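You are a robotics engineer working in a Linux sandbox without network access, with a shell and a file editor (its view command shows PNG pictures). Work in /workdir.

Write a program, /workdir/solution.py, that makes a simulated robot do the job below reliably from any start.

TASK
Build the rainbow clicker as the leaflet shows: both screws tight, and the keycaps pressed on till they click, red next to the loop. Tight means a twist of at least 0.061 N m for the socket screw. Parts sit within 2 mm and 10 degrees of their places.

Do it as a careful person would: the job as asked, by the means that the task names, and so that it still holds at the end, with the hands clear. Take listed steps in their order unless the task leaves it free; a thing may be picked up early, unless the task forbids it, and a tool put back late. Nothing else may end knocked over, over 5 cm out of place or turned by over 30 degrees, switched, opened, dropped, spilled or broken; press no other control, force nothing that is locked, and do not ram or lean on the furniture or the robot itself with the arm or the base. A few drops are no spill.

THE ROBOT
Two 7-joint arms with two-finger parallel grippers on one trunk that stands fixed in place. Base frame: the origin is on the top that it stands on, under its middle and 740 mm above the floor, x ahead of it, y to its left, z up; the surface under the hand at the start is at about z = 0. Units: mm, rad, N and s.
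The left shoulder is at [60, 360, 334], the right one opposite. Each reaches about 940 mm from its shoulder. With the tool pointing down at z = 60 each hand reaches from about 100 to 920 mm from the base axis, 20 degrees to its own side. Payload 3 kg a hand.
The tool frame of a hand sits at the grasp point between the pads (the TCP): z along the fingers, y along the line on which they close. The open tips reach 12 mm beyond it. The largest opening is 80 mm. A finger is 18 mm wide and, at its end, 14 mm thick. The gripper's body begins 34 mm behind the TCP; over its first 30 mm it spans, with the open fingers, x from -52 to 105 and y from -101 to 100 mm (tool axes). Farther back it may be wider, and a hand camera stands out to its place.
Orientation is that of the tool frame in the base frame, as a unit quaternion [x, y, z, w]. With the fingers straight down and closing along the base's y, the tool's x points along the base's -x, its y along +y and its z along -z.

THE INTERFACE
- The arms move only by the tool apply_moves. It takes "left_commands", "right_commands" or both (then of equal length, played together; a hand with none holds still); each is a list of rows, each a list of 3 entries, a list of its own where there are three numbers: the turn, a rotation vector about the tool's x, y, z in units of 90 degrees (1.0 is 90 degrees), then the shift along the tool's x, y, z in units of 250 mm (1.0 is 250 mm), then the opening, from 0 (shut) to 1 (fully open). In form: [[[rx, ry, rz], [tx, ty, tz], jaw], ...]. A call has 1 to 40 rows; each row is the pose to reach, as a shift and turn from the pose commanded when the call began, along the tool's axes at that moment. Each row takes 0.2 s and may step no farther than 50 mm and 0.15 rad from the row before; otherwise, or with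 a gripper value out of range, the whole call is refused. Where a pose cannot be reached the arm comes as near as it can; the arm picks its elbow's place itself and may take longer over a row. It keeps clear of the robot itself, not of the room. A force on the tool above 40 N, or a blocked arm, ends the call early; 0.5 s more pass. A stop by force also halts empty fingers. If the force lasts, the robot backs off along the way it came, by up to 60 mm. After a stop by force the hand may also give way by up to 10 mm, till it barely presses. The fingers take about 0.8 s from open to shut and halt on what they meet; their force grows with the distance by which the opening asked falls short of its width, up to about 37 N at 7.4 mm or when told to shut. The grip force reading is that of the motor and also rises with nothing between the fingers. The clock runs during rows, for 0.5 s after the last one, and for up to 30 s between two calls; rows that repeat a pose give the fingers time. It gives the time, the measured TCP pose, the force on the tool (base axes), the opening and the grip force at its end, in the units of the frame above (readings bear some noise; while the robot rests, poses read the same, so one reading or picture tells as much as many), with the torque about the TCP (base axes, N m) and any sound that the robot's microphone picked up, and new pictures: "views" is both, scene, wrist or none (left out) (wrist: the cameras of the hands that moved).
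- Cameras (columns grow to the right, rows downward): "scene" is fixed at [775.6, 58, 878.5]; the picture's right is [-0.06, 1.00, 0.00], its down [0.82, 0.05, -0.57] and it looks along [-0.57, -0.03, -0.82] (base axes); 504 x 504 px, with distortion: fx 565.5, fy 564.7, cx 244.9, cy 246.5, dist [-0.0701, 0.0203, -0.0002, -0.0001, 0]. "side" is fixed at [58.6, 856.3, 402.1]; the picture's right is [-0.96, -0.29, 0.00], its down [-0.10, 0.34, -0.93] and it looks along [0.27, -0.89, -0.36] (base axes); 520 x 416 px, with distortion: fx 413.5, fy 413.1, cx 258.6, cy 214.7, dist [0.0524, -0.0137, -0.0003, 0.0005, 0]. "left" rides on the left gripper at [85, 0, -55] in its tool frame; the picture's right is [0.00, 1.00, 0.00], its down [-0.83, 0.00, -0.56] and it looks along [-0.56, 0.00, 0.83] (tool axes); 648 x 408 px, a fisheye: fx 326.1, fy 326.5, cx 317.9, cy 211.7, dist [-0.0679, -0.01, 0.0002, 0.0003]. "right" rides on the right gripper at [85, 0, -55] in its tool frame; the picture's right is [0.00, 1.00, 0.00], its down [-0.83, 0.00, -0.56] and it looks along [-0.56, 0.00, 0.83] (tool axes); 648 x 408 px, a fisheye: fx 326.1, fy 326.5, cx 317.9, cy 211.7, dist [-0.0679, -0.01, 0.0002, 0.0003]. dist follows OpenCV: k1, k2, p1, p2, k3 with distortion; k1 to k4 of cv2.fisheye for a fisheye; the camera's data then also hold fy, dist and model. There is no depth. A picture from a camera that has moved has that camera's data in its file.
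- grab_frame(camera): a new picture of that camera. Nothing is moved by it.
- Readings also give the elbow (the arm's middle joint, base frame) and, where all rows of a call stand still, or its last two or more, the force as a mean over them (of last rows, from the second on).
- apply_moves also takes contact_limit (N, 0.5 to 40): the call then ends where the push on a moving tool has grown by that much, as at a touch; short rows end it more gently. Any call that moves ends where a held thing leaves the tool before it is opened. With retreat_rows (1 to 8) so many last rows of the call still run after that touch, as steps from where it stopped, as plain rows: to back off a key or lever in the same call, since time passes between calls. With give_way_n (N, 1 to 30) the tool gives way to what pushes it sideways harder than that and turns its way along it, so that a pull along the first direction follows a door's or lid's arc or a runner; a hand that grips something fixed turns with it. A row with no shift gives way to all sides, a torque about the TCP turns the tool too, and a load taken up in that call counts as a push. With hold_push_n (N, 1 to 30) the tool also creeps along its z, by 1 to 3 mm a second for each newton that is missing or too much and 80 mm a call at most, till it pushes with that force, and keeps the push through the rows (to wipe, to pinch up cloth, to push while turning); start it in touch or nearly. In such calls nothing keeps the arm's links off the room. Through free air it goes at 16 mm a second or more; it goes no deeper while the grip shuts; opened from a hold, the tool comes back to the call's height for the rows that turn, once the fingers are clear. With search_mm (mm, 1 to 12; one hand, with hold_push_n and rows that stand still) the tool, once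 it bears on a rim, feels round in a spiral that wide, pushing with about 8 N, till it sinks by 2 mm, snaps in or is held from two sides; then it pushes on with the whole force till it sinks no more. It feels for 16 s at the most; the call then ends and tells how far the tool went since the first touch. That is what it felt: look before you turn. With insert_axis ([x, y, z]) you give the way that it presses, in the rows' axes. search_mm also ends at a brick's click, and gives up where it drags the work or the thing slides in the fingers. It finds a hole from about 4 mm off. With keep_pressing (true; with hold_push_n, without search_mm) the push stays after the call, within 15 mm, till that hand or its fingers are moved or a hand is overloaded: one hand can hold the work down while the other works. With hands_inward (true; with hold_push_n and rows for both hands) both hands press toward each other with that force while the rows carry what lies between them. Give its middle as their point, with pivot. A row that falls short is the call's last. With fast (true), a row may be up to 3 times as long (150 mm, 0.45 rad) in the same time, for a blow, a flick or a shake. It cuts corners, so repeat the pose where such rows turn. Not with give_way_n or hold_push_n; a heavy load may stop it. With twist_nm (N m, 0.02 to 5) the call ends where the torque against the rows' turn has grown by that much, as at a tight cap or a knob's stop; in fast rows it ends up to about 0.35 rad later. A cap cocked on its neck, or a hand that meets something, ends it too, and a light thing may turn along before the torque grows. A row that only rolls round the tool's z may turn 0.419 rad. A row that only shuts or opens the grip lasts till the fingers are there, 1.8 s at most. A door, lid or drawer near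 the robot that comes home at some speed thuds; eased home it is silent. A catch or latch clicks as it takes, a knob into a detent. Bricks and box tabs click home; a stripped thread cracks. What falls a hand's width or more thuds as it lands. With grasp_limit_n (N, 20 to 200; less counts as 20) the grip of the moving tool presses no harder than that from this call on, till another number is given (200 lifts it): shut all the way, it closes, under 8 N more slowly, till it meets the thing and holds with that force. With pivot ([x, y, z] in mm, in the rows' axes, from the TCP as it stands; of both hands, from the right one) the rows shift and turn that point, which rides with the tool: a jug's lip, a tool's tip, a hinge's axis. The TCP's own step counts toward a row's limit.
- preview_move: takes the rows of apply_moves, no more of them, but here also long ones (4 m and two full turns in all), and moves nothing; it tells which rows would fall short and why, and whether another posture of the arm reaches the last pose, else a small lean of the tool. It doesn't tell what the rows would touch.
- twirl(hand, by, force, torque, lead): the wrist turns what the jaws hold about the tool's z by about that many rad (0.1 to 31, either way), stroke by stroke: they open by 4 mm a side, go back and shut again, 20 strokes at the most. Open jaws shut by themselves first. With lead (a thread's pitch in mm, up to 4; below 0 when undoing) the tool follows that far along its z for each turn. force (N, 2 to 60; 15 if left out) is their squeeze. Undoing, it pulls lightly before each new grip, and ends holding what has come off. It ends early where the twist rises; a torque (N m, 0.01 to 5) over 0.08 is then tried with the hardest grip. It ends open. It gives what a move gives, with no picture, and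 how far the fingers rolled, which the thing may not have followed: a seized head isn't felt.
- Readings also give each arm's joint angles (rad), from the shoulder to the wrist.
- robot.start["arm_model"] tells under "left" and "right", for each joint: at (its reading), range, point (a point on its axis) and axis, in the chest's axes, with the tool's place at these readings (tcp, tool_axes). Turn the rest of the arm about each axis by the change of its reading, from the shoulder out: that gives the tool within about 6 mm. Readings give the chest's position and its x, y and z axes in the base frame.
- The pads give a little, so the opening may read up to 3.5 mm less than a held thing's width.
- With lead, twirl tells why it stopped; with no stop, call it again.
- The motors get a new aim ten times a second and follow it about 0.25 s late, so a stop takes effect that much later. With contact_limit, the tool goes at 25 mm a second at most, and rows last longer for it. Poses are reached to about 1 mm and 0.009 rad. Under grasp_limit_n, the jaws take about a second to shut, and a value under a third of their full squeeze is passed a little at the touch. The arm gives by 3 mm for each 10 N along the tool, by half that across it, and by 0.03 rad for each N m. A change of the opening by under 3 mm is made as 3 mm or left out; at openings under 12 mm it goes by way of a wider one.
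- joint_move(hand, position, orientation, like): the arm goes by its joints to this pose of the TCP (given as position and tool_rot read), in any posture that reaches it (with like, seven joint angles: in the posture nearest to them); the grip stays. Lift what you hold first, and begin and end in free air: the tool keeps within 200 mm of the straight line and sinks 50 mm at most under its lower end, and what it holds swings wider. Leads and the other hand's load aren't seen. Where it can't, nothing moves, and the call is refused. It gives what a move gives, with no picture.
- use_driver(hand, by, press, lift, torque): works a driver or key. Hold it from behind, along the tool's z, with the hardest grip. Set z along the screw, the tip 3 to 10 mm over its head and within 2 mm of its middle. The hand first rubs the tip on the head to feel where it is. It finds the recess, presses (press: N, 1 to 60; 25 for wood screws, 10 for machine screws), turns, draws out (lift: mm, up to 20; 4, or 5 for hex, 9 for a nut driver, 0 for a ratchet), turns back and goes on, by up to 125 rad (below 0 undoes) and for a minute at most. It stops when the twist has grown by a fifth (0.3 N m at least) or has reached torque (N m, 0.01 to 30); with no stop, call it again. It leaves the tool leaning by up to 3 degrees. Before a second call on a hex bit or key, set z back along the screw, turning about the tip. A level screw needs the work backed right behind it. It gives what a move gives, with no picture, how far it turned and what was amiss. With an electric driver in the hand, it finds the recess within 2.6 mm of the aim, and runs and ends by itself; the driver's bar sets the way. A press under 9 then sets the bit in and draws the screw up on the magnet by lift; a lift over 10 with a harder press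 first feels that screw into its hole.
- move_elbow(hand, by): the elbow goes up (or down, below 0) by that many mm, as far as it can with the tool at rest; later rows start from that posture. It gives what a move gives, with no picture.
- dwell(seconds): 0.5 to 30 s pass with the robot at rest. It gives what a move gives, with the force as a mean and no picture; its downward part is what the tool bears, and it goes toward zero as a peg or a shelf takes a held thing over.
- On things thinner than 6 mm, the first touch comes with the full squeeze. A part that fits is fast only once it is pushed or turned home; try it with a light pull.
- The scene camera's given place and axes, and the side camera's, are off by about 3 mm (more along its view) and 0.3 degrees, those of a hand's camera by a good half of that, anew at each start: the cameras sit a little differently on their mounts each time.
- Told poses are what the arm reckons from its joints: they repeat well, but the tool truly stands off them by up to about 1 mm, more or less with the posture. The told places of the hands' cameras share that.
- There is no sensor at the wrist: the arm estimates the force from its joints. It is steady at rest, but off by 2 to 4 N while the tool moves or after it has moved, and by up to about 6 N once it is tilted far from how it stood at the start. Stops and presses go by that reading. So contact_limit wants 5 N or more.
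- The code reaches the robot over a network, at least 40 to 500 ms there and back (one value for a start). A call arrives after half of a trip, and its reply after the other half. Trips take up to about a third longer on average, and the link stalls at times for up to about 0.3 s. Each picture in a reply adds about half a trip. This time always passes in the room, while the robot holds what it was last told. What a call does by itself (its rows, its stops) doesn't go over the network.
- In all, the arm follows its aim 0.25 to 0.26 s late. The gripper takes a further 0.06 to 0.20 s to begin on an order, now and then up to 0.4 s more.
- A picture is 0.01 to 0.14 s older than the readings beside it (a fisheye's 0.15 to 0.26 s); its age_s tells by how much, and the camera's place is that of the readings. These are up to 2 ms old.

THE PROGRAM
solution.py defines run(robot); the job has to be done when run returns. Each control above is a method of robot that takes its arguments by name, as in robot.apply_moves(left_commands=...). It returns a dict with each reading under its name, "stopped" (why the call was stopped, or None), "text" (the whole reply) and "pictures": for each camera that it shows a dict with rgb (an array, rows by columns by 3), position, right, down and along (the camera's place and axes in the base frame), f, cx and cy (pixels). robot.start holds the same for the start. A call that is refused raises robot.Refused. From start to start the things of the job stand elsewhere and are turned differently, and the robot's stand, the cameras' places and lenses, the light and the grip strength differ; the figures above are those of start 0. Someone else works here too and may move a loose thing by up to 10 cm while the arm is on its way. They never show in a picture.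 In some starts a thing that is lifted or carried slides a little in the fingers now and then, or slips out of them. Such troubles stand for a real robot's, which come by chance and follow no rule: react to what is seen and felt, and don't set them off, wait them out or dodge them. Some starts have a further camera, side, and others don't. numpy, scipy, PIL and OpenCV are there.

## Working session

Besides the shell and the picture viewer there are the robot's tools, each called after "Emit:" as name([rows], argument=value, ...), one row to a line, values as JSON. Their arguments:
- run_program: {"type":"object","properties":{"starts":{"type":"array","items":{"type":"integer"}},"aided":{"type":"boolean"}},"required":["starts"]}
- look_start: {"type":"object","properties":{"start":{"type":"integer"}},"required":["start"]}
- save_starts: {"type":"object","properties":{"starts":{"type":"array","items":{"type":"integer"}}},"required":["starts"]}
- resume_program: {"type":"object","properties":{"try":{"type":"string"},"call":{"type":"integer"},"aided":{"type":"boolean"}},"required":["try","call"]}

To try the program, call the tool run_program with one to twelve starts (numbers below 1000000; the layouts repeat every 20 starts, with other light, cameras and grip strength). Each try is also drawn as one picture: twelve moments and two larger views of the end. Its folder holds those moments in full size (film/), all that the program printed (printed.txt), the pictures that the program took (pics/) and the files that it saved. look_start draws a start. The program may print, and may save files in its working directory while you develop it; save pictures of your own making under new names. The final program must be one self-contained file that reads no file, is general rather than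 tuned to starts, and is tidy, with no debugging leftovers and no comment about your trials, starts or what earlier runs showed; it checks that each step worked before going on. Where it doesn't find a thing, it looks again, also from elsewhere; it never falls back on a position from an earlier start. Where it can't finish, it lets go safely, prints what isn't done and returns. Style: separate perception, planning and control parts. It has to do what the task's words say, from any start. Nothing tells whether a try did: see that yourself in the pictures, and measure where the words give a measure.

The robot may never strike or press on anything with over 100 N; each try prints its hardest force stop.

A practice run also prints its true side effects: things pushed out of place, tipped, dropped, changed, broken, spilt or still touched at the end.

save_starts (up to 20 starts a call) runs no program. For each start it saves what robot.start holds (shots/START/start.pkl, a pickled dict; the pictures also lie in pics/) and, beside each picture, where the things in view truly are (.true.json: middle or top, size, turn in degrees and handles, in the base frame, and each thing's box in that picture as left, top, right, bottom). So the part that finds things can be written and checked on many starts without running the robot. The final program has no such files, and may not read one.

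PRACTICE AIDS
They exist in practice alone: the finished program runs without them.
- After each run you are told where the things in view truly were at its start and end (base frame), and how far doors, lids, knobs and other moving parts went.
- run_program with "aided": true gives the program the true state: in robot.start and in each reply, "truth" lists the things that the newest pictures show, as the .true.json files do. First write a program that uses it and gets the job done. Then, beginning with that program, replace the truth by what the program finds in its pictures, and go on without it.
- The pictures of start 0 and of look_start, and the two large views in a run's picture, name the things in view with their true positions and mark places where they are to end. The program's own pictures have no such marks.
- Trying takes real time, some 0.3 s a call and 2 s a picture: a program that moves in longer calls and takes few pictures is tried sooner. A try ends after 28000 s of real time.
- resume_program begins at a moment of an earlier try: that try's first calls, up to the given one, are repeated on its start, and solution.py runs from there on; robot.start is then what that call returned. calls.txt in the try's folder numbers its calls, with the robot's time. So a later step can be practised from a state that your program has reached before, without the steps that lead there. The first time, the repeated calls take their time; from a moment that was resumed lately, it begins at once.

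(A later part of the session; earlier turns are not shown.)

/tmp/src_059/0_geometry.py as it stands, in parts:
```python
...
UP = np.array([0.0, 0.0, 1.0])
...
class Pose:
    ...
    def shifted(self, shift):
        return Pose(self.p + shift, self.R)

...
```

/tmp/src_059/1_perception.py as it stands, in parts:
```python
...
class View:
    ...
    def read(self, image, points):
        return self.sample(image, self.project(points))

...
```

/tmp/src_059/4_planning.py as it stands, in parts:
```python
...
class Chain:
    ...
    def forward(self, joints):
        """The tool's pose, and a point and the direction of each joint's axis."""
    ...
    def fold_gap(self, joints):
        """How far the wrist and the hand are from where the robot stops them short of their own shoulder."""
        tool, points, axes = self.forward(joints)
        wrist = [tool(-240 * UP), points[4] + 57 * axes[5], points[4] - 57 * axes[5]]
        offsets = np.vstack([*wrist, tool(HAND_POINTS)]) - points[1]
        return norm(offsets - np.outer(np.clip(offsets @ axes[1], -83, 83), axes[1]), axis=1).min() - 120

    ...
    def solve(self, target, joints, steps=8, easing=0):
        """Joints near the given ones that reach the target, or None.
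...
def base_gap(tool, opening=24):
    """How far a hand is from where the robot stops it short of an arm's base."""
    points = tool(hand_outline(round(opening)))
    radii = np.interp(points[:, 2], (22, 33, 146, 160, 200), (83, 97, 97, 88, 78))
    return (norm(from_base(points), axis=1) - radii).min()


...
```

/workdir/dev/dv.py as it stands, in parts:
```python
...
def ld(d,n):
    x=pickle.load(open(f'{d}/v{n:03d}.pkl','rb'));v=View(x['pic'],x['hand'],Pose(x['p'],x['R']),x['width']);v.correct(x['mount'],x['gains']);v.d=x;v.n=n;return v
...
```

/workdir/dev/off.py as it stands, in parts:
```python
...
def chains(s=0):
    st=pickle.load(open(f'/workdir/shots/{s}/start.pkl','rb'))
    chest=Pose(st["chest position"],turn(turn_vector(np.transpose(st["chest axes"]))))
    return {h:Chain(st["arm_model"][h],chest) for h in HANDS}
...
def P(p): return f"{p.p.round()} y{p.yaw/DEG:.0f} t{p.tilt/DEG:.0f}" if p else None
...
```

```bash
cd /workdir && cat src/4_planning.py
```

```text
# ======================================================================================
# Planning: the model of the room
# ======================================================================================

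BASE = Pose()
SWITCH_FRAMES = lattice([-155, -200, -245], [10, 65], [0])
SCREW_STANDS = lattice([-155, -205], [130], [0])
LITTER, LOW_AIR, OPEN_AIR, SHOULDER_ROOM = 14.0, 130.0, 300.0, 146.0
SIDE = {"left": 1, "right": -1}
OTHER = {"left": "right", "right": "left"}


class Boxes:
    """Several boxes, laid out for quick distance checks."""

    def __init__(self, boxes):
        self.p, self.R = np.array([b.pose.p for b in boxes]), np.array([b.pose.R for b in boxes])
        self.half, self.margin = np.array([b.half for b in boxes]), np.array([b.margin for b in boxes])

    def distances(self, points):
        local = np.einsum("nmi,mij->nmj", points[:, None] - self.p, self.R)
        return norm(np.maximum(np.abs(local) - self.half, 0), axis=2) - self.margin

    def gap(self, body, frame, most=20.0):
        """The least room between these boxes and those of a body in a frame; below 0 if they overlap."""
        centres = frame(body.p)
        near = self.distances(centres) - (norm(body.half, axis=1) + body.margin)[:, None] < most
        theirs, mine = np.nonzero(near)
        if not len(mine):
            return most
        pairs = [(centres[theirs], frame.R @ body.R[theirs], body.half[theirs]),
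                 (self.p[mine], self.R[mine], self.half[mine])]
        nearest = [centres[theirs]]
        for p, R, half in pairs[::-1] * 2:
            local = np.clip(np.einsum("ni,nij->nj", nearest[-1] - p, R), -half, half)
            nearest.append(p + np.einsum("nij,nj->ni", R, local))
        first, second = (R.transpose(0, 2, 1) for _, R, _ in pairs)
        axes = unit(np.hstack([first, second, (nearest[-1] - nearest[-2])[:, None],
                               cross(first[:, :, None], second[:, None]).reshape(-1, 9, 3)]) + 1e-7)
        apart = np.abs(np.einsum("nki,ni->nk", axes, pairs[0][0] - pairs[1][0]))
        for _, R, half in pairs:
            apart -= (np.abs(axes @ R) * half[:, None]).sum(2)
        return min(most, (apart.max(1) - body.margin[theirs] - self.margin[mine]).min())


class World:
    """What is known to stand where."""

    def __init__(self, kit, leaflet, cloths):
        self.kit, self.first_kit, self.case, self.parts = kit, kit, kit.shifted(UP * CASE_HEIGHT), []
        self.table = kit.p[2] - MAT_THICKNESS
        self.base_plates = [Box(BASE, (-104, 262 * side, -20), (155, 458 * side, 0)) for side in (-1, 1)]
        stand = (0, -LEAFLET_WIDTH / 2, 0), (150, LEAFLET_WIDTH / 2, LEAFLET_HEIGHT)
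        self.cloths, self.sheet, self.scenery = cloths, Box(leaflet, *stand, -4), cloths + [Box(leaflet, *stand, 6)]
        self.robot = [Box(BASE, (-22, -22, -20), (22, 22, 25), 32), Box(BASE, (-120, -25, 40), (68, 25, 107), 6),
                      Box(Pose(UP * 107, leaning(np.pi, 17 * DEG)), (0, 0, 0), (0, 0, 700), 26)]
        for side in (-1, 1):
            self.robot += [Box(BASE, (60, 360 * side, 0), (60, 360 * side, 340), 68),
                           Box(BASE, (-95, 265 * side, 0), (60, 455 * side, 40))]
        self.move_kit(kit)

    def move_kit(self, kit):
        """Puts the mat, with all that is on it, somewhere else."""
        for part in self.parts:
            if self.floors[1].distance(part.pose.p) < 16:
                part.pose = kit @ self.kit.inverse @ part.pose
        self.kit, self.holder = kit, kit @ Pose(HOLDER_PLACE)
        self.floors = [Box(BASE, (-2000, -2000, -500), (2000, 2000, self.table)), Box(kit, *MAT)]
        self.fixtures = ([Box(kit, at - (11, 11, 0), at + (11, 11, 2.5), 0.5) for at in SWITCH_FRAMES]
                         + [Box(kit, at - (5, 5, 0), at + (5, 5, 9), 1.4) for at in SCREW_STANDS]
                         + [Box(kit, (x - 4, 65, 0), (x + 4, 115, 9), 0.5) for x in (-52, 52)]
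                         + [Box(kit, (x - 8, -10, 0), (x + 8, 10, CASE_HEIGHT)) for x in (-112, 112)]
                         + [Box(kit, (-255, -58, -1), (-165, -38, 0)), Box(kit, (-64, -25, 0), (64, 25, 9), 0.5),
                            Box(self.holder, (-11, -11, 0), (11, 11, HOLDER_HEIGHT), 1)])

    def move_case(self, case):
        """Takes note of a new measurement of the case; if that is well off, the mat has slid."""
        if apart(case, self.kit) > 3:
            self.move_kit(case.shifted(-UP * CASE_HEIGHT))
        self.case = case
        for part in self.parts:
            if part.seat:
                part.pose = case @ part.seat

    def make_room(self, place):
        """Draws the boxes round the cloths, which are generous, back from a place where a part is seen to lie."""
        for box in self.cloths:
            local = box.pose.inverse(place)[:2]
            overlaps = box.half[:2] + 15 - np.abs(local)
            axis = overlaps.argmin()
            cut = np.clip(overlaps[axis], 0, box.half[axis]) / 2 * np.eye(3)[axis]
            box.pose, box.half = box.pose @ Pose(-np.sign(local[axis]) * cut), box.half - cut

    @property
    def drift(self):
        """How far the mat's middle or the screwdriver's holder is from where it first was."""
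        points = [np.mean(MAT, 0), HOLDER_PLACE]
        return norm(self.kit(points) - self.first_kit(points), axis=1).max()

    @property
    def surface(self):
        """How far the top of the clicker's body, as built so far, lies above that of the case."""
        return PLATE_SEAT * len(self.seated(TOP_PLATE))

    @property
    def body(self):
        return Box(self.case, (-104, -19, -CASE_HEIGHT), (104, 19, self.surface))

    def loose(self, kind):
        return [part for part in self.parts if part.kind is kind and part.seat is None and part.held is None]

    def seated(self, kind, x=None):
        return [part for part in self.parts if part.kind is kind and part.seat and x in (None, part.seat.p[0])]

    def neighbours(self, part):
        """The other small loose parts that lie close to a part."""
        return [other for kind in STOCK for other in self.loose(kind)
                if other is not part and norm(other.place - part.place) < 55]

    def beyond_mat(self, points, way):
        """Whether some places lie beyond the mat's far edge by no more than that way."""
        (left, _, bottom), (right, far, _) = MAT
        return Box(self.kit, (left - 10, far, bottom), (right + 10, far + way, 30)).distance(points) < 1

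    def floor(self, points):
        """The height of the table, the mat, the clicker or the loose top plate at some places."""
        height = np.full(np.shape(points)[:-1], self.table)
        plates = [TOP_PLATE.boxes(plate.pose)[0] for plate in self.loose(TOP_PLATE) if plate.measured]
        for box in [*self.floors[1:], self.body, *plates]:
            over = (np.abs(box.pose.inverse(points))[..., :2] < box.half[:2]).all(-1)
            height = np.where(over, np.maximum(height, box.pose.p[2] + box.half[2]), height)
        return height

    def blinds(self, kind, paint, tight=False):
        """Boxes round the known things that could pass for a part by this paint; if tight, none round the cloths."""
        boxes = self.robot + ([self.sheet] if tight else self.scenery)
        if paint not in PAINTS:
            boxes += self.fixtures + ([] if self.surface else [self.body])
        alike = next((group for group in LOOKALIKES if paint in group), [paint])
        for part in self.parts:
            if part.held or (part.kind is TOP_PLATE and (tight or part.seat)):
                continue
            if part.seat or (part.kind is not kind and (part.kind.width > kind.width or kind is DRIVER)):
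                solids = zip(part.kind.boxes(part.pose, 1 if part.measured else 3), part.kind.shape.solids)
                boxes += [box for box, (own, _) in solids if own in alike or paint not in PAINTS]
        return boxes

    def swallows(self, kind, pose):
        corners = pose(kind.middle + 0.85 * (kind.corners - kind.middle))
        return (corners[:, 2] < self.floor(corners) - 0.5).any()

    def bears(self, kind, pose, floor):
        """Whether a part can lie in this pose on a floor of that height."""
        return abs(self.floor(pose(kind.middle)) - floor) < 0.1 and not self.swallows(kind, pose)

    def props(self, kind, pose):
        """Whether a part in this pose touches two things that could hold it up."""
        others = [part for part in self.parts if part.kind is kind and norm(part.place - pose(kind.middle)) < 8]
        body = Boxes(kind.boxes(BASE))
        near = [box for box in self.floors + self.obstacles(others) if box.distance(pose(kind.corners)).min() < 20]
        return sum(Boxes([box]).gap(body, pose) < 1.5 for box in near) >= 2 and not self.swallows(kind, pose)

    def uneven(self, place):
        """Whether there is a step or a fixture near a place that a part could lean on."""
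        heights = self.floor(place + ring(16, 0))
        return np.ptp(heights) > 1.5 or any(box.distance(place) < 16 for box in self.fixtures + self.scenery)

    def obstacles(self, but=()):
        """Boxes round all that stands on the table. A screwdriver not seen elsewhere is taken to be at home."""
        boxes = self.scenery + self.robot + self.fixtures + [self.body]
        if not any(part.kind is DRIVER and (part.held or part.measured) for part in [*self.parts, *but]):
            boxes += DRIVER.boxes(self.holder, 4)
        for part in self.parts:
            if part.held is None and part not in but:
                boxes += part.kind.boxes(part.pose, 0.3 if part.seat else 1 if part.measured else 4)
        return boxes

    def hidden(self, eye, points, boxes=None):
        return np.any([box.hides(eye, points) for box in boxes or self.scenery + self.robot], 0)


# ======================================================================================
# Planning: arms and routes
# ======================================================================================

# The middles of the camera and of the palm's ends and centre.
HAND_POINTS = np.array([(77, 0, -76), (0, -58, -76), (0, 0, -76), (0, 58, -76)])
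# Short and long moves of the shoulder and the elbow in all directions.
JOINT_STEPS = np.vstack([size * unit(lattice(*[(-1, 0, 1)] * 4, [0], [0], [0])) for size in (0.12, 0.3, 0.6, 1.0)])


class Chain:
    """The joints of one arm."""

    def __init__(self, model, chest):
        self.zero = np.array(model["at"])
        self.low, self.high = np.array(model["range"]).T
        self.points, self.axes = chest(model["point"]), unit(model["axis"] @ chest.R.T)
        self.tool = chest @ Pose(model["tcp"], turn(turn_vector(np.transpose(model["tool_axes"]))))

    def forward(self, joints):
        """The tool's pose, and a point and the direction of each joint's axis."""
        R, p, points, axes = np.eye(3), np.zeros(3), [], []
        for point, axis, angle in zip(self.points, self.axes, joints - self.zero):
            points.append(R @ point + p)
            axes.append(R @ axis)
            R = R @ turn(axis * angle)
            p = points[-1] - R @ point
        return Pose(p, R) @ self.tool, np.array(points), np.array(axes)

    def spare(self, joints):
        """How far the joint that is nearest to a limit stands from it."""
        return np.minimum(joints - self.low, self.high - joints).min()

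    def height(self, joints):
        """How high the hand is, or the room that the wrist needs below it."""
        tool, points, _ = self.forward(joints)
        return min(tool.p[2], points[4, 2] - 160)

    def fold_gap(self, joints):
        """How far the wrist and the hand are from where the robot stops them short of their own shoulder."""
        tool, points, axes = self.forward(joints)
        wrist = [tool(-240 * UP), points[4] + 57 * axes[5], points[4] - 57 * axes[5]]
        offsets = np.vstack([*wrist, tool(HAND_POINTS)]) - points[1]
        return norm(offsets - np.outer(np.clip(offsets @ axes[1], -83, 83), axes[1]), axis=1).min() - 120

    def strain(self, joints):
        """How awkward a posture is: a twisted or straight wrist, a stretched or folded arm, a joint near its limit."""
        return (25 * ramp(abs(joints[4]), 0.6, 1.6) + 12 * ramp(abs(joints[5]), 0.4, 0.1) + 4 * abs(joints[2])
                + 30 * ramp(joints[3], 2.1, 0.8) + 40 * ramp(self.fold_gap(joints), 30, 0)
                + np.interp(self.spare(joints), (0.03, 0.12, 0.3), (45, 6, 0)))

    def swivel(self, joints):
        """How far the elbow stands out of the upright plane through the shoulder and the wrist."""
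        _, points, _ = self.forward(joints)
        return abs((points[3] - points[0]) @ unit(cross(UP, points[4] - points[0])))

    def solve(self, target, joints, steps=8, easing=0):
        """Joints near the given ones that reach the target, or None.

        In the first `easing` steps the elbow also moves to keep joints off their limits.
        """
        for step in range(steps):
            tool, points, axes = self.forward(joints)
            error = np.r_[(target.p - tool.p) / 300, cv2.Rodrigues(target.R @ tool.R.T)[0][:, 0]]
            if step >= easing and norm(error) < 2e-3:
                return joints
            jacobian = np.vstack([cross(axes, tool.p - points).T / 300, axes.T])
            inverse = jacobian.T @ np.linalg.inv(jacobian @ jacobian.T + 1e-3 * np.eye(6))
            change = inverse @ error
            if step < easing:
                wish = ramp(joints - self.low, 0.5, 0) - ramp(self.high - joints, 0.5, 0)
                wish[2] -= 0.3 * joints[2]
                change += 0.4 * (wish - inverse @ (jacobian @ wish))
            joints = np.clip(joints + change / max(1, norm(change) / 0.6), self.low - 0.04, self.high + 0.04)
        return None

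    def follow(self, poses, joints):
        """The joints along a run of close poses, or None if one of them comes to a limit."""
        track, least = [], min(0.03, self.spare(joints) - 0.02)
        for pose in poses:
            reached = self.solve(pose, joints)
            if reached is None or self.spare(reached) < least or np.abs(reached - joints).max() > 0.6:
                return None
            track.append(joints := reached)
        return track

    def postures(self, target):
        """Ways to reach a pose: with the wrist behind the hand and, near the shoulder, beyond it."""
        out = target([0, 0, -207]) - self.points[0]
        if norm(out) > 805:
            return
        aim = np.arctan2(out[1], out[0]) * np.sign(self.axes[0, 2])
        wrists = [(0.0, 0.6)] + ([(2.5, -0.3), (-2.5, -0.3), (1.4, 0.3), (-1.4, 0.3)] if norm(out[:2]) < 320 else [])
        for roll, bend in wrists:
            seed = np.array([aim, 0.2, 0.0, 2.5, roll, bend, -0.8])
            tool, _, axes = self.forward(seed)
            spin = turn_vector(target.R @ tool.R.T @ turn(swing(target.R[:, 2], tool.R[:, 2])))
            seed[6] += spin @ target.R[:, 2] * (axes[6] @ tool.R[:, 2])
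            joints = self.solve(target, seed, steps=24, easing=16)
            if joints is not None and self.spare(joints) > 0.04:
                yield joints

    def balls(self, joints):
        """Centres and radii of balls that cover the arm from the hand to the shoulder."""
        tool, points, _ = self.forward(joints)
        centres = np.vstack([tool([[0, 0, -135], [0, 0, -205]]), np.linspace(points[4], points[3], 6),
                             np.linspace(points[2], points[1], 4)])
        return centres, np.r_[55, 60, 65, [75] * 9]


@lru_cache(maxsize=None)
def hand_body(opening, kind=None, held=None):
    """The boxes of a hand, and of the part that it holds, in the tool's frame."""
    camera = Pose(CAMERA_PLACE, turn([0, -34 * DEG, 0]))
    return Boxes(finger_boxes(BASE, opening) + (kind.boxes(held) if kind else []) + [
        palm_box(BASE), Box(BASE, (-32, -101, -110), (32, 101, -60), 1),
        Box(BASE, (-52, -25, -79), (-27, 25, -45), 0.5), Box(BASE, (20, -12, -100), (88, 12, -68), 1),
        Box(camera, (-8, -14, -25), (19.5, 14, -3), 1)])


@lru_cache(maxsize=None)
def hand_outline(opening):
    """The outermost points of the fingers, the camera, the palm and the block behind it."""
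    return np.vstack([box.points() for box in finger_boxes(BASE, opening)] + [
        lattice([109], [-12, 0, 12], [-69]), lattice([96], [-12, 0, 12], [-50]),
        lattice([-11, 11], [-100, 100], [-38, -104]), lattice([-22, 22], np.linspace(-93, 93, 9), [-48, -104]),
        lattice([-52], [-18, 18], [-45, -100, -151])])


def from_base(points):
    """The level way from the axis of the nearer arm's base to some points."""
    return (points - np.where(points[..., 1:2] > 0, [65.7, 353.6, 0], [65.7, -353.6, 0])) * [1, 1, 0]


def base_gap(tool, opening=24):
    """How far a hand is from where the robot stops it short of an arm's base."""
    points = tool(hand_outline(round(opening)))
    radii = np.interp(points[:, 2], (22, 33, 146, 160, 200), (83, 97, 97, 88, 78))
    return (norm(from_base(points), axis=1) - radii).min()


def between(start, end, long_way=False, reach=45.0, twist=0.14):
    """Close poses from one tool pose up to another. The long way turns round the other way."""
    leans = [swing(-UP, pose.R[:, 2]) for pose in (start, end)]
    first, last = (turn(-lean) @ pose.R for lean, pose in zip(leans, (start, end)))
    yaw = Pose(R=last @ first.T).yaw
    yaw -= long_way * np.copysign(2 * np.pi, yaw)
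    count = int(max(norm(end.p - start.p) / reach, (abs(yaw) + norm(leans[1] - leans[0])) / twist)) + 1
    return [Pose(start.p + (end.p - start.p) * share,
                 turn(leans[0] + (leans[1] - leans[0]) * share) @ turn(UP * yaw * share) @ first)
            for share in np.arange(1, count + 1) / count]


def raised(pose, height):
    return pose.shifted(UP * max(0.0, height - pose.p[2]))


def inward(pose, way):
    """A pose moved toward the middle of the table, by that much at most."""
    shift = ([400, 0, 0] - pose.p) * [1, 1, 0]
    return pose.shifted(shift * min(1, way / (norm(shift) + 1e-9)))


def parking(hand):
    return Pose([380, 540 * SIDE[hand], 430], tool_axes(0))


@dataclass(eq=False)
class Option:
    """One way to do something: a hand goes to the first of the poses, then on through the others."""
    cost: float
    hand: str
    poses: list
    opening: float = None


@dataclass(eq=False)
class Route:
    """Legs of close poses, then postures that the arm goes to by its joints."""
    legs: list
    postures: tuple = ()


class Planner:
    """Finds ways for one arm through the world while the other is parked."""

    def __init__(self, chains, world):
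        self.chains, self.world = chains, world
        self.parked, self.usual = {}, {hand: next(chain.postures(parking(hand))) for hand, chain in chains.items()}
        for hand, chain in chains.items():
            centres, radii = chain.balls(self.usual[hand])
            self.parked[hand] = [Box(BASE, c, c, r) for c, r in zip(centres, [*radii[:-1], SHOULDER_ROOM])]
            self.parked[hand] += [Box(BASE, centres[-1], centres[-1] - UP * 180, 84),
                                  Box(parking(hand), (-52, -101, -110), (113, 101, 12), 10)]

    def room(self, hand, but=(), litter=0.0):
        """What is in a hand's way, with the floors raised by the height of `litter` that nobody has seen."""
        floors = [box.moved(Pose(UP * litter)) for box in self.world.floors]
        return Boxes(floors + self.world.obstacles(but) + self.parked[OTHER[hand]])

    def track(self, hand, poses, joints, room, leeway=0.0):
        """The joints along a run of close poses, if the arm's links get through it freely."""
        track = min(map(base_gap, poses)) > min(0, base_gap(poses[0])) - 1 and self.chains[hand].follow(poses, joints)
        if track and all(self.link_gap(hand, step, room) >= leeway for step in track):
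            return track
        return None

    def link_gap(self, hand, joints, room):
        centres, radii = self.chains[hand].balls(joints)
        return min(self.chains[hand].fold_gap(joints), *(room.distances(centres[:7]).min(1) - radii[:7]))

    @staticmethod
    def clears(poses, ends, body, room):
        """Whether a hand keeps its distance along some poses. Near the ends, as much as it has there will do."""
        ends = [(end.p, room.gap(body, end) - 0.5) for end in ends]
        return all(room.gap(body, pose, 10) >= min(10, *(gap + 0.1 * norm(pose.p - end) for end, gap in ends))
                   for pose in poses)

    @staticmethod
    def onward(poses):
        return [poses[0]] + [p for a, b in zip(poses, poses[1:]) for p in between(a, b, twist=0.3)]

    def postures(self, hand, poses):
        """The postures from which an arm can go through the poses."""
        if min(map(base_gap, poses)) < 1.5:
            return
        room = self.room(hand)
        for joints in self.chains[hand].postures(poses[0]):
            if self.track(hand, self.onward(poses), joints, room) is not None:
                yield joints

    def detours(self, hand, start, goal):
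        """Corners of ways from the start to the goal, lowest first."""
        yield []
        lowest = max(start.p[2], goal.p[2])
        heights = [lowest + 1] + [h for h in (100, 160, 240, 340, 430) if h > lowest + 20]
        for height in heights:
            yield [raised(start, height), raised(goal, height)]
        for height in [h for h in heights if h > 150]:
            ends = [raised(inward(pose, 100), height) for pose in (start, goal)]
            yield ends
            for axes in (goal.R, start.R, tool_axes(0)):
                yield [ends[0], Pose([400, 100 * SIDE[hand], height], axes), ends[1]]

    def trace(self, hand, stops, joints, body, room, long_way=False, posture=None):
        """The legs between some stops and the joints at the last, if the arm gets there freely and near a posture."""
        spans = [(a, b, long_way and index == max(0, len(stops) - 3))
                 for index, (a, b) in enumerate(zip(stops, stops[1:]))]
        path = stops[:1] + [pose for span in spans for pose in between(*span, twist=0.3)]
        track = self.track(hand, path, joints, room, min(0, self.link_gap(hand, joints, room)) - 3)
        if not track or (posture is not None and np.abs(track[-1] - posture)[3:].max() > 1.1):
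            return None
        poses = (pose for span in spans for pose in between(*span, reach=15))
        if not self.clears(poses, (stops[0], stops[-1]), body, room):
            return None
        return [between(*span) for span in spans], track[-1]

    def passable(self, hand, postures, body, room):
        """Whether an arm gets freely from each of some postures to the next by its joints."""
        steps = np.vstack([np.linspace(a, b, int(np.abs(b - a)[:6].max() / 0.06) + 8)
                           for a, b in zip(postures, postures[1:])])
        leeway = min(0, self.link_gap(hand, steps[0], room)) - 3
        poses = (self.chains[hand].forward(step)[0] for step in steps)
        return (self.clears(poses, [next(poses)], body, room)
                and all(self.link_gap(hand, step, room) > leeway for step in steps[::-2]))

    def routes(self, option, posture, start, joints, body):
        """Free routes to an option's first pose, from which the arm can go on through the others."""
        hand, goal = option.hand, option.poses[0]
        room = self.room(hand, litter=LITTER)
        for corners, long_way in itertools.product(self.detours(hand, start, goal), (False, True)):
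            way = self.trace(hand, [start, *corners, goal], joints, body, room, long_way, posture)
            if way and self.track(hand, self.onward(option.poses), way[1], self.room(hand), -3):
                yield Route(way[0])

    def unfolding(self, hand, joints, body, room, height):
        """Postures from a given one on that gain height and room, up to one with the hand at a height; or None."""
        chain, postures = self.chains[hand], [joints]

        def gain(posture):
            return (min(chain.height(posture), height) + 2 * min(chain.fold_gap(posture), 60)
                    - 20 * norm(posture - postures[-1]))

        least = min(0.01, chain.spare(joints))
        while chain.height(last := postures[-1]) < height - 30:
            steps = sorted((step for step in last + JOINT_STEPS if chain.spare(step) >= least), key=gain)[:-60:-1]
            postures.append(next((step for step in steps if self.passable(hand, [last, step], body, room)), None))
            if postures[-1] is None or len(postures) > 5:
                return None
        return postures

    def ascents(self, hand, pose, joints, body, room, air):
        """Routes up to a height. Where a straight lift falls short, the arm unfolds for the rest."""
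        tops = [raised(inward(pose, way), air) for way in (0, 160)]
        lifts = [pose.shifted(UP * rise) for rise in (100, 60, 25)] + [pose @ Pose(-UP * 80), pose]
        for corner in tops + lifts:
            way = self.trace(hand, [pose, corner], joints, body, room)
            for height in (air, 1.4 * air) if way else ():
                postures = self.unfolding(hand, way[1], body, room, height)
                if postures:
                    yield Route(way[0], postures)

    def changes(self, option, posture, start, joints, body):
        """Routes that rise into the air and come down in the posture for the option's first pose; with a load, low.

        Near the shoulder the wrist has no room to turn over, so these also lead by way of the parking place.
        """
        hand = option.hand
        room, loaded = self.room(hand, litter=LITTER), any(part.held for part in self.world.parts)
        for air in [LOW_AIR] * loaded + [OPEN_AIR]:
            detours = [[]] + [[self.usual[hand]]] * (air == OPEN_AIR)
            falls = list(itertools.islice(self.ascents(hand, option.poses[0], posture, body, room, air), 4))
            for rise in self.ascents(hand, start, joints, body, room, air) if falls else ():
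                for detour, fall in itertools.product(detours, falls):
                    if self.passable(hand, [rise.postures[-1], *detour, fall.postures[-1]], body, room):
                        yield Route(rise.legs, rise.postures[1:] + detour + fall.postures[::-1])
                        break
```

```bash
cd /workdir && cat dev/hooks.py; ls runs/059_start298 | head -30; grep -n "" runs/059_start298/calls.txt | sed -n 1,5p
```

```text
# ---- practice hooks
import pickle, time, sys, traceback
np.set_printoptions(precision=2, suppress=True, linewidth=200)
_log = open('log.txt', 'w'); _S = dict(t=0., n=0, truth=None, t0=time.time(), job=None)
def log(*a): print(f"{_S['t']:6.1f}", *[round(float(x), 2) if isinstance(x, (float, np.floating)) else x for x in a], file=_log, flush=True)
def P(p): return f"{p.p.round(2)} y{p.yaw/DEG:.1f} t{p.tilt/DEG:.1f}" if p else None
def hook(cls, name):
    def deco(f):
        g = getattr(cls, name) if cls else globals()[name]
        w = lambda *a, **k: f(g, *a, **k)
        setattr(cls, name, w) if cls else globals().__setitem__(name, w)
    return deco
@hook(Arm, 'play')
def _(f, s, *a, **k):
    r = f(s, *a, **k); _S['t'] = s.reply['time_s']
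    if (r and 'torque' not in r) or s.reply.get('heard'): log('   STOP' if r else '   HEARD', s.hand, r and r.split('hand): ')[-1].split('; the comm')[0], s.reply.get('heard'), s.reading('contact_force'), s.width)
    return r
@hook(Arm, 'look')
def _(f, s):
    if _S['t'] - _S.get('begun', 1e9) > 900: raise TimeoutError
    v = f(s); v.n = _S['n']; _S['n'] += 1; v.truth = _S['truth'] = s.reply.get('truth'); w = _S['job'].world
    pickle.dump(dict(pic=v.picture, hand=s.hand, p=s.pose.p, R=s.pose.R, width=s.width, mount=s.mount, gains=s.gains, truth=v.truth, t=_S['t'],
                     kit=w and (w.kit.p, w.kit.R), case=w and (w.case.p, w.case.R), q=s.joints, held=s.load and (s.load.kind.name, s.load.held.p, s.load.held.R)), open(f'v{v.n:03d}.pkl', 'wb'))
    return v
@hook(Arm, 'can_pass')
def _(f, s, poses):
    g = s.robot.preview_move; box = []
    class Spy:
        Refused = s.robot.Refused
        def preview_move(_, **k):
            try: box.append(g(**k))
            except Exception as e: box.append(dict(text=repr(e))); raise
            return box[-1]
    real = s.robot; s.robot = Spy()
    try: r = f(s, poses)
    finally: s.robot = real
    if not r: log('   preview no', s.hand, P(poses[-1]), len(poses[::-(len(poses) // 20 + 1)]), box[-1]['text'].split('(', 1)[-1][:90].replace('\n', ' ').replace('the arm would meet the ', ''))
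    return r
@hook(Pilot, 'assume')
def _(f, s, arm, q):
    q0 = arm.joints; r = f(s, arm, q); _S['t'] = arm.reply['time_s']
    if not r or np.abs(arm.joints - q).max() > 0.2: log('   POSTURE', arm.hand, r, q0, q, arm.joints)
    return r
@hook(Pilot, 'change_posture')
def _(f, s, o, q):
    t = _S['t']; r = f(s, o, q)
    if _S['t'] > t + 1: log('   change', r, f"{_S['t'] - t:.0f}s")
    return r
@hook(Pilot, 'take')
def _(f, s, options, what, *x):
    t = time.process_time(); o, a = f(s, options, what, *x); t = time.process_time() - t
    if not what.startswith(('see the kit', 'park', 'see the table')) or t > 3: log('  take', what, o.hand, f'c{o.cost:.0f}', P(o.poses[-1]), a.joints.round(1), f'cpu{t:.1f}')
    return o, a
@hook(Scout, '__init__')
def _(f, s, robot): f(s, robot); _S['job'] = s
_old = Setback.__init__
def _new(s, *a): _old(s, *a); log('SETBACK', *a, f"v{_S['n']-1}")
Setback.__init__ = _new
def T(kind, place):
    nm = {'switch': 'key switch', 'screw': 'socket screw', 'screwdriver': 'hex screwdriver', 'top plate': 'top plate'}.get(kind.name, 'keycap')
    ts = [t for t in _S['truth'] or [] if t['name'] == nm]
    if not ts: return ''
    t = min(ts, key=lambda t: norm(place - t['centre'])); return f"TRUE {(t['centre'] - place).round(1)} y{t['yaw']} t{t['tilt']}"
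def C(kind, pose): return pose(UP * (kind.corners[:, 2].max() + kind.corners[:, 2].min()) / 2)
@hook(None, 'fit_part')
def _(f, views, kind, place, world):
    r = f(views, kind, place, world); log('  fit', kind.name, [v.n for v in views], P(r[0]), f's{r[1]:.2f}', r[2], T(kind, C(kind, r[0]))); return r
@hook(Scout, 'learn_table')
def _(f, s):
    f(s); log('kit', P(s.world.kit), ' '.join(f'{p.kind.name[:3]}{p.place[:2].round()}{p.backing:.2f}' for p in s.world.parts))
_last = {}
@hook(None, 'align')
def _(f, views, shape, pose, *a, **k):
    r = f(views, shape, pose, *a, **k); fr = sys._getframe(2).f_code.co_name
    fr = sys._getframe(3).f_code.co_name if fr == 'refit' else fr
    if fr not in ('fit_part', 'examine', '<listcomp>', 'fit_plate', 'fit_driver', 'fit_case', 'best_near', 'screw_lean'):
        kind = next((k for k in [SWITCH, SCREW, TOP_PLATE, DRIVER] + CAPS if k.shape is shape), None)
        log('   ', fr, f'v{views[-1].n}', 'd', ((r.p - pose.p) @ views[-1].tool.levelled().R), (pose.twist_to(r)[3:] / DEG).round(1), f'ag{agreement(views, shape, r)[0]:.2f} es{edge_share(views, shape, r):.2f}', T(kind, C(kind, r)) if kind else '')
        pickle.dump((views[-1].n, fr, shape.solids, shape.marks, shape.pitch, r.p, r.R), open('fits.pkl', 'ab'))
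    return r
@hook(None, 'fit_driver')
def _(f, v, e):
    r = f(v, e); log('    fit_driver', f'v{v.n}', r and ((r.p - e.p) @ v.tool.levelled().R, (e.twist_to(r)[3:] / DEG).round(1), T(DRIVER, C(DRIVER, r)))); return r
@hook(Arm, 'press')
def _(f, s, depth):
    z = s.pose.p[2]; r = f(s, depth); log('    press', depth, 'went', z - s.pose.p[2], 'to', s.pose.p[2] - _S['job'].world.kit.p[2], s.reading('contact_force'), s.width); return r
@hook(Arm, 'grip')
def _(f, s, o):
    f(s, o)
    if o == 0: log('    grip', s.width, s.reading('contact_force'), s.reading('finger_force'))
KINDS = {k.name: k for k in [SWITCH, SCREW, TOP_PLATE, DRIVER] + CAPS}
def enc(x):
    if isinstance(x, Kind): return ('K', x.name)
    if isinstance(x, (Pose, Box, Part, World)): return ('O', type(x).__name__, {k: enc(v) for k, v in vars(x).items()})
    return [enc(v) for v in x] if isinstance(x, list) else x
def dec(x):
    if isinstance(x, tuple) and x[0] == 'K': return KINDS[x[1]]
    if isinstance(x, tuple) and x[0] == 'O': o = object.__new__(globals()[x[1]]); vars(o).update({k: dec(v) for k, v in x[2].items()}); return o
    return [dec(v) for v in x] if isinstance(x, list) else x
@hook(Job, 'attempt')
def _(f, s, step, **k):
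    n = _S['step'] = _S.get('step', -1) + (getattr(step, '__name__', '') != 'make_way'); arg = getattr(step, 'args', [''])[-1]
    _S['t'] = max(a.reply['time_s'] for a in s.arms.values())
    log('STEP', n, getattr(step, 'func', step).__name__, getattr(arg, 'name', arg), f"real {time.time() - _S['t0']:.0f}")
    if s.world: pickle.dump(dict(step=n, t=_S['t'], world=enc(s.world), loop=s.loop_side, active=s.pilot.active, arms={h: (a.mount, a.gains, a.opening, bool(a.load)) for h, a in s.arms.items()}), open(f's{n}.pkl', 'wb'))
    _S['begun'] = _S['t']
    try: return f(s, step, **k)
    except Exception as e:
        log('GIVEUP', repr(e)); _S['begun'] = 1e9; _S['bad'] = _S.get('bad', 0) + 1; print('GIVEUP', n)
        if not isinstance(e, (Setback, TimeoutError)): log(traceback.format_exc())
        if _S['bad'] > 2: raise SystemExit
        for _ in range(3):
            with suppress(Setback):
                s.recover(None)
                if s.loaded: s.put_down(s.loaded)
                break
RESUME = None
@hook(Job, 'steps')
def _(f, s):
    steps = list(f(s))
    if RESUME:
        d = pickle.loads(RESUME[0]); s.world = dec(d['world']); s.loop_side = d['loop']; s.surveys = 1; _S['step'] = d['step'] - 1
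        pl = Planner(s.chains, s.world); s.handling, s.pilot = Handling(pl), Pilot(s.arms, pl, d['active'])
        for h, (m, g, o, l) in d['arms'].items():
            a = s.arms[h]; a.mount, a.gains, a.opening = m, g, o; a.load = next(p for p in s.world.parts if p.held) if l else None
        steps = (steps[:1] + steps[2:])[d["step"]:RESUME[1]]
    return steps
@hook(None, 'run')
def _(f, robot):
    try: f(robot)
    except BaseException as e: log(traceback.format_exc()); print('CRASH', repr(e)[:150])
@hook(Scout, 'feel_case')
def _(f, s, hand):
    r = f(s, hand); log('  felt', hand, r, 'case z', s.world.case.p[2]); return r
@hook(None, 'loop_side')
def _(f, views, case):
    log('  loop', [round(edge_share(views, LOOP, case @ Pose([111 * side, 0, 0])), 2) for side in (-1, 1)]); return f(views, case)
@hook(Arm, 'spin')
def _(f, s, tip, angles, **k):
    c = _S['job'].world.case; a = c.inverse(s.pose(tip)); F = s.reading('contact_force'); y = s.pose; t = s.reading('torque')[2]
    r = f(s, tip, angles, **k)
    if 'twist_nm' in k: log('    spin', a.round(1), F[2], '->', c.inverse(s.pose(tip)).round(1), s.reading('contact_force').round(), 'tw', t, s.reading('torque')[2], 'by', s.turned_from(y), 'STOP' * r)
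    return r
@hook(Job, 'measure_tip')
def _(f, s, arm, *a):
    h = arm.load.held; f(s, arm, *a); log('    tip', h.p, '->', arm.load.held.p)
@hook(Arm, 'raise_elbow')
def _(f, s):
    q = s.joints; f(s); log('   elbow', q, s.joints)
@hook(Arm, 'press_till_click')
def _(f, s):
    f(s); log('    click', s.clicked, 'at', s.pose.p[2] - _S['job'].world.kit.p[2])
@hook(Arm, 'feel_round')
def _(f, s):
    p = s.pose.p; f(s); log('    feel_round', s.pose.p - p, s.reading('contact_force'))
@hook(None, 'screw_lean')
def _(f, vs, c, seat):
    r = f(vs, c, seat); log('    screw_lean', [v.n for v in vs], r, T(SCREW, c(seat.p + UP * 8.4))); return r
@hook(None, 'fit_case')
def _(f, views, shape, e, *a):
    r = f(views, shape, e, *a); log('    fit_case', f'v{views[-1].n}', r and (e.twist_to(r)[[0, 1, 5]] / [1, 1, DEG]), r and f'ag{agreement(views, shape, r)[0]:.2f} es{edge_share(views, shape, r):.2f}')
    if r: pickle.dump((views[-1].n, 'measure_case', shape.solids, shape.marks, shape.pitch, r.p, r.R), open('fits.pkl', 'ab'))
    return r
calls.txt
film
film.png
fits.pkl
log.txt
pics
printed.txt
s0.pkl
s1.pkl
s10.pkl
s11.pkl
s12.pkl
s13.pkl
s14.pkl
s15.pkl
s16.pkl
s17.pkl
s18.pkl
s19.pkl
s2.pkl
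s20.pkl
s3.pkl
s4.pkl
s5.pkl
s6.pkl
s7.pkl
s8.pkl
s9.pkl
solution.py
v000.pkl
1:1 3.8 s apply_moves
2:2 7.1 s apply_moves
3:3 9.4 s apply_moves
4:4 11.0 s apply_moves
5:5 12.4 s apply_moves
```

```bash
cd /workdir; grep -l "near the robot" runs/*/log.txt | head -50
```

```text
runs/030_start1/log.txt
runs/030_start12/log.txt
runs/039_start55/log.txt
runs/039_start58/log.txt
runs/059_start298/log.txt
```

```bash
cd /workdir && for d in 030_start1 030_start12 039_start55 039_start58; do echo == $d; grep -B4 -A4 -m2 "near the robot" runs/$d/log.txt | cut -c1-190 | head -16; done; cat > /tmp/a.py <<'E'
exec(open('/workdir/dev/off.py').read())
d='runs/059_start298'
v=ld(d,35);ch=chains(0)['left'];q=v.d['q'];print(q, P(v.tool), ch.fold_gap(q), base_gap(v.tool), ch.low, ch.high)
t,_,_=ch.forward(q);print(P(t))
for dz in (0,-10,-20,-30,-40):
    qq=ch.solve(t.shifted(UP*dz),q);print(dz,qq.round(2),ch.fold_gap(qq))
E
python /tmp/a.py
```

```text
== 030_start1
 461.6   fit switch [46, 47, 48] [307.11 183.36  16.82] y-164.6 t129.3 s0.52 False TRUE [0.1 0.5 0.1] y17.0 t132
 474.5   take see the switch left c25 [311.48 140.86  70.42] y180.0 t165.0 [-1.4 -0.3  2.   2.8 -1.4 -0.1  2.1] cpu2.1
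 475.4   fit switch [46, 47, 48, 49] [307.12 183.35  16.22] y-167.6 t124.4 s0.45 False TRUE [0.2 0.  0. ] y17.0 t132
 475.4 SETBACK found no way to take the switch v49
 487.3    STOP left the arm was blocked (arm near the robot's body) None [ 0.7  0.3 -0.1] 24.8
 487.3 SETBACK the left arm was stopped: stopped in row 3 (left hand): the arm was blocked (arm near the robot's body); the commanded pose is now the measured one v49
 488.9    STOP left the arm was blocked (arm near the robot's body) None [ 1.6 -0.1 -0.1] 24.8
 492.3   take see the switch left c0 [307.79 146.17  48.6 ] y90.0 t150.0 [-1.6 -0.3  2.5  2.7 -0.2  0.7 -0.5] cpu0.5
 497.0   take see the switch left c26 [325.88 149.48  69.27] y30.0 t165.0 [-1.7 -0.1  2.4  2.8  0.8  0.5 -2.7] cpu0.4
 497.9   fit switch [50, 51] [303.95 185.74  14.92] y-119.7 t123.0 s0.19 True TRUE [ 0.2 -1.5  1.1] y17.0 t132
== 030_start12
 337.1     press 5.8 went 6.6 to 30.68 [-2.7 -1.2 -2.2] 12.8
 338.6     press 1.2 went 0.3 to 30.38 [-3.6 -0.9  0.9] 12.8
 342.2     sits v38 d [-0.54  0.4  -0.  ] [ 0.   0.  -0.2] ag0.70 es0.80 
 342.2 STEP 4 build_in switch real 391
 347.5    STOP left the arm was blocked (arm near the robot's body) None [-1.6 -2.  -0.6] 79.9
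 347.5 SETBACK the left arm was stopped: stopped in row 8 (left hand): the arm was blocked (arm near the robot's body); the commanded pose is now the measured one v38
 353.5   take see the switch left c2 [299.   422.45  55.67] y90.0 t165.0 [ 1.   0.5 -1.3  2.8 -2.  -0.3  0.2] cpu2.3
 354.2    elbow [ 1.04  0.52 -1.32  2.83 -1.97 -0.27  0.19] [ 1.04  0.52 -1.32  2.83 -1.97 -0.27  0.19]
 365.4    posture left True [ 1.06 -0.91 -1.32  2.84 -1.99 -0.24  0.21] [ 0.48 -0.53  0.09  2.77 -0.41  1.85 -0.42] [ 0.49 -0.53  0.08  2.78 -0.41  1.85 -0.41]
 367.6   take see the switch left c20 [240.81 352.85  62.42] y120.0 t120.0 [ 0.4  0.3  0.   2.8 -0.6  1.1 -0. ] cpu1.4
== 039_start55
1697.2   take see the purple keycap right c53 [ 246.15 -106.07   61.33] y-150.0 t120.0 [-1.7 -0.6  2.5  2.2  0.5  1.5 -0.2] cpu1.4
1698.1   fit purple keycap [135, 136] [ 206.14 -200.9    -1.37] y160.4 t0.0 s0.83 True TRUE [-0.1 -0.1 -0.1] y71.0 t0
1714.9   take take the purple keycap left c2 [ 206.14 -200.9    13.63] y160.4 t180.0 [-1.  -0.8  2.4  2.   0.9  0.7  0.4] cpu0.2
1716.5     pick v137 d [0.55 0.83 0.  ] [ 0.  -0.  -0.4] ag0.89 es0.84 TRUE [ 0.7  0.5 -0.1] y71.0 t0
1718.8    STOP left the arm was blocked (arm near the robot's body) None [-0.9  0.1 -0.2] 34.2
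1718.8 SETBACK the left arm was stopped: stopped in row 3 (left hand): the arm was blocked (arm near the robot's body); the commanded pose is now the measured one v137
1730.2     fit_case v140 [ 0.07 -0.46  0.16] ag0.73 es0.75
1750.7   take see the purple keycap right c0 [ 244.16 -179.08   42.76] y-150.0 t150.0 [-0.   0.2  0.7  2.8 -0.1  0.7  0.3] cpu0.3
1756.0   take see the purple keycap right c51 [ 301.28 -161.34   59.83] y-120.0 t120.0 [ 0.1  0.6  0.6  2.2 -0.5  1.5  0.2] cpu1.4
1767.4   take take the purple keycap left c2 [ 205.32 -200.94   13.63] y160.6 t180.0 [-1.1 -0.8  2.4  2.   0.8  0.7  0.4] cpu0.2
== 039_start58
1711.5    change True 19s
1712.7   take get at the blue keycap right c116 [ 336.82 -299.42   21.99] y-157.7 t165.0 [-1.1  0.4  0.9  2.8 -2.4  0.2  1.7] cpu5.1
1713.7     pick v134 d [-1.81  0.61 -0.  ] [ 0.   0.  -0.3] ag0.80 es0.76 TRUE [-0.9  0.2 -0. ] y-66.0 t0
1720.5     grip 21.2 [-0.9  2.5  2.5] 40.9
1730.2    STOP right the arm was blocked (arm near the robot's body) None [ 1.9 -0.6  1.8] 21.2
1730.2 SETBACK the right arm was stopped: stopped in row 5 (right hand): the arm was blocked (arm near the robot's body); the commanded pose is now the measured one v134
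1735.6    POSTURE right False [-1.11 -0.29  1.07  2.24 -2.05 -0.4   1.76] [ 0.91 -0.48 -0.    2.64 -0.    0.98  0.91] [-1.11 -0.29  1.07  2.24 -2.05 -0.4   1.76]
1735.6    change False 4s
1744.8    change True 9s
1757.8     fit_case v137 [ 0.97 -0.67  0.13] ag0.65 es0.75
[-0.28  0.17  0.48  2.9  -2.03  0.21 -0.57] [289. 252.  42.] y21 t168 54.826470093562506 55.52885391302897 [-2.86 -1.73 -2.86  0.1  -2.86 -0.58 -3.65] [2.86 1.73 2.86 3.04 2.86 3.12 2.08]
[288. 252.  41.] y21 t168
0 [-0.28  0.17  0.48  2.9  -2.03  0.21 -0.57] 54.826470093562506
-10 [-0.28  0.22  0.49  2.88 -2.09  0.24 -0.52] 58.13768800760079
-20 [-0.29  0.28  0.49  2.86 -2.13  0.28 -0.47] 62.09199588603076
-30 [-0.28  0.33  0.49  2.84 -2.18  0.31 -0.44] 66.70340370196396
-40 [-0.28  0.38  0.48  2.83 -2.21  0.34 -0.4 ] 71.93521994904125
```

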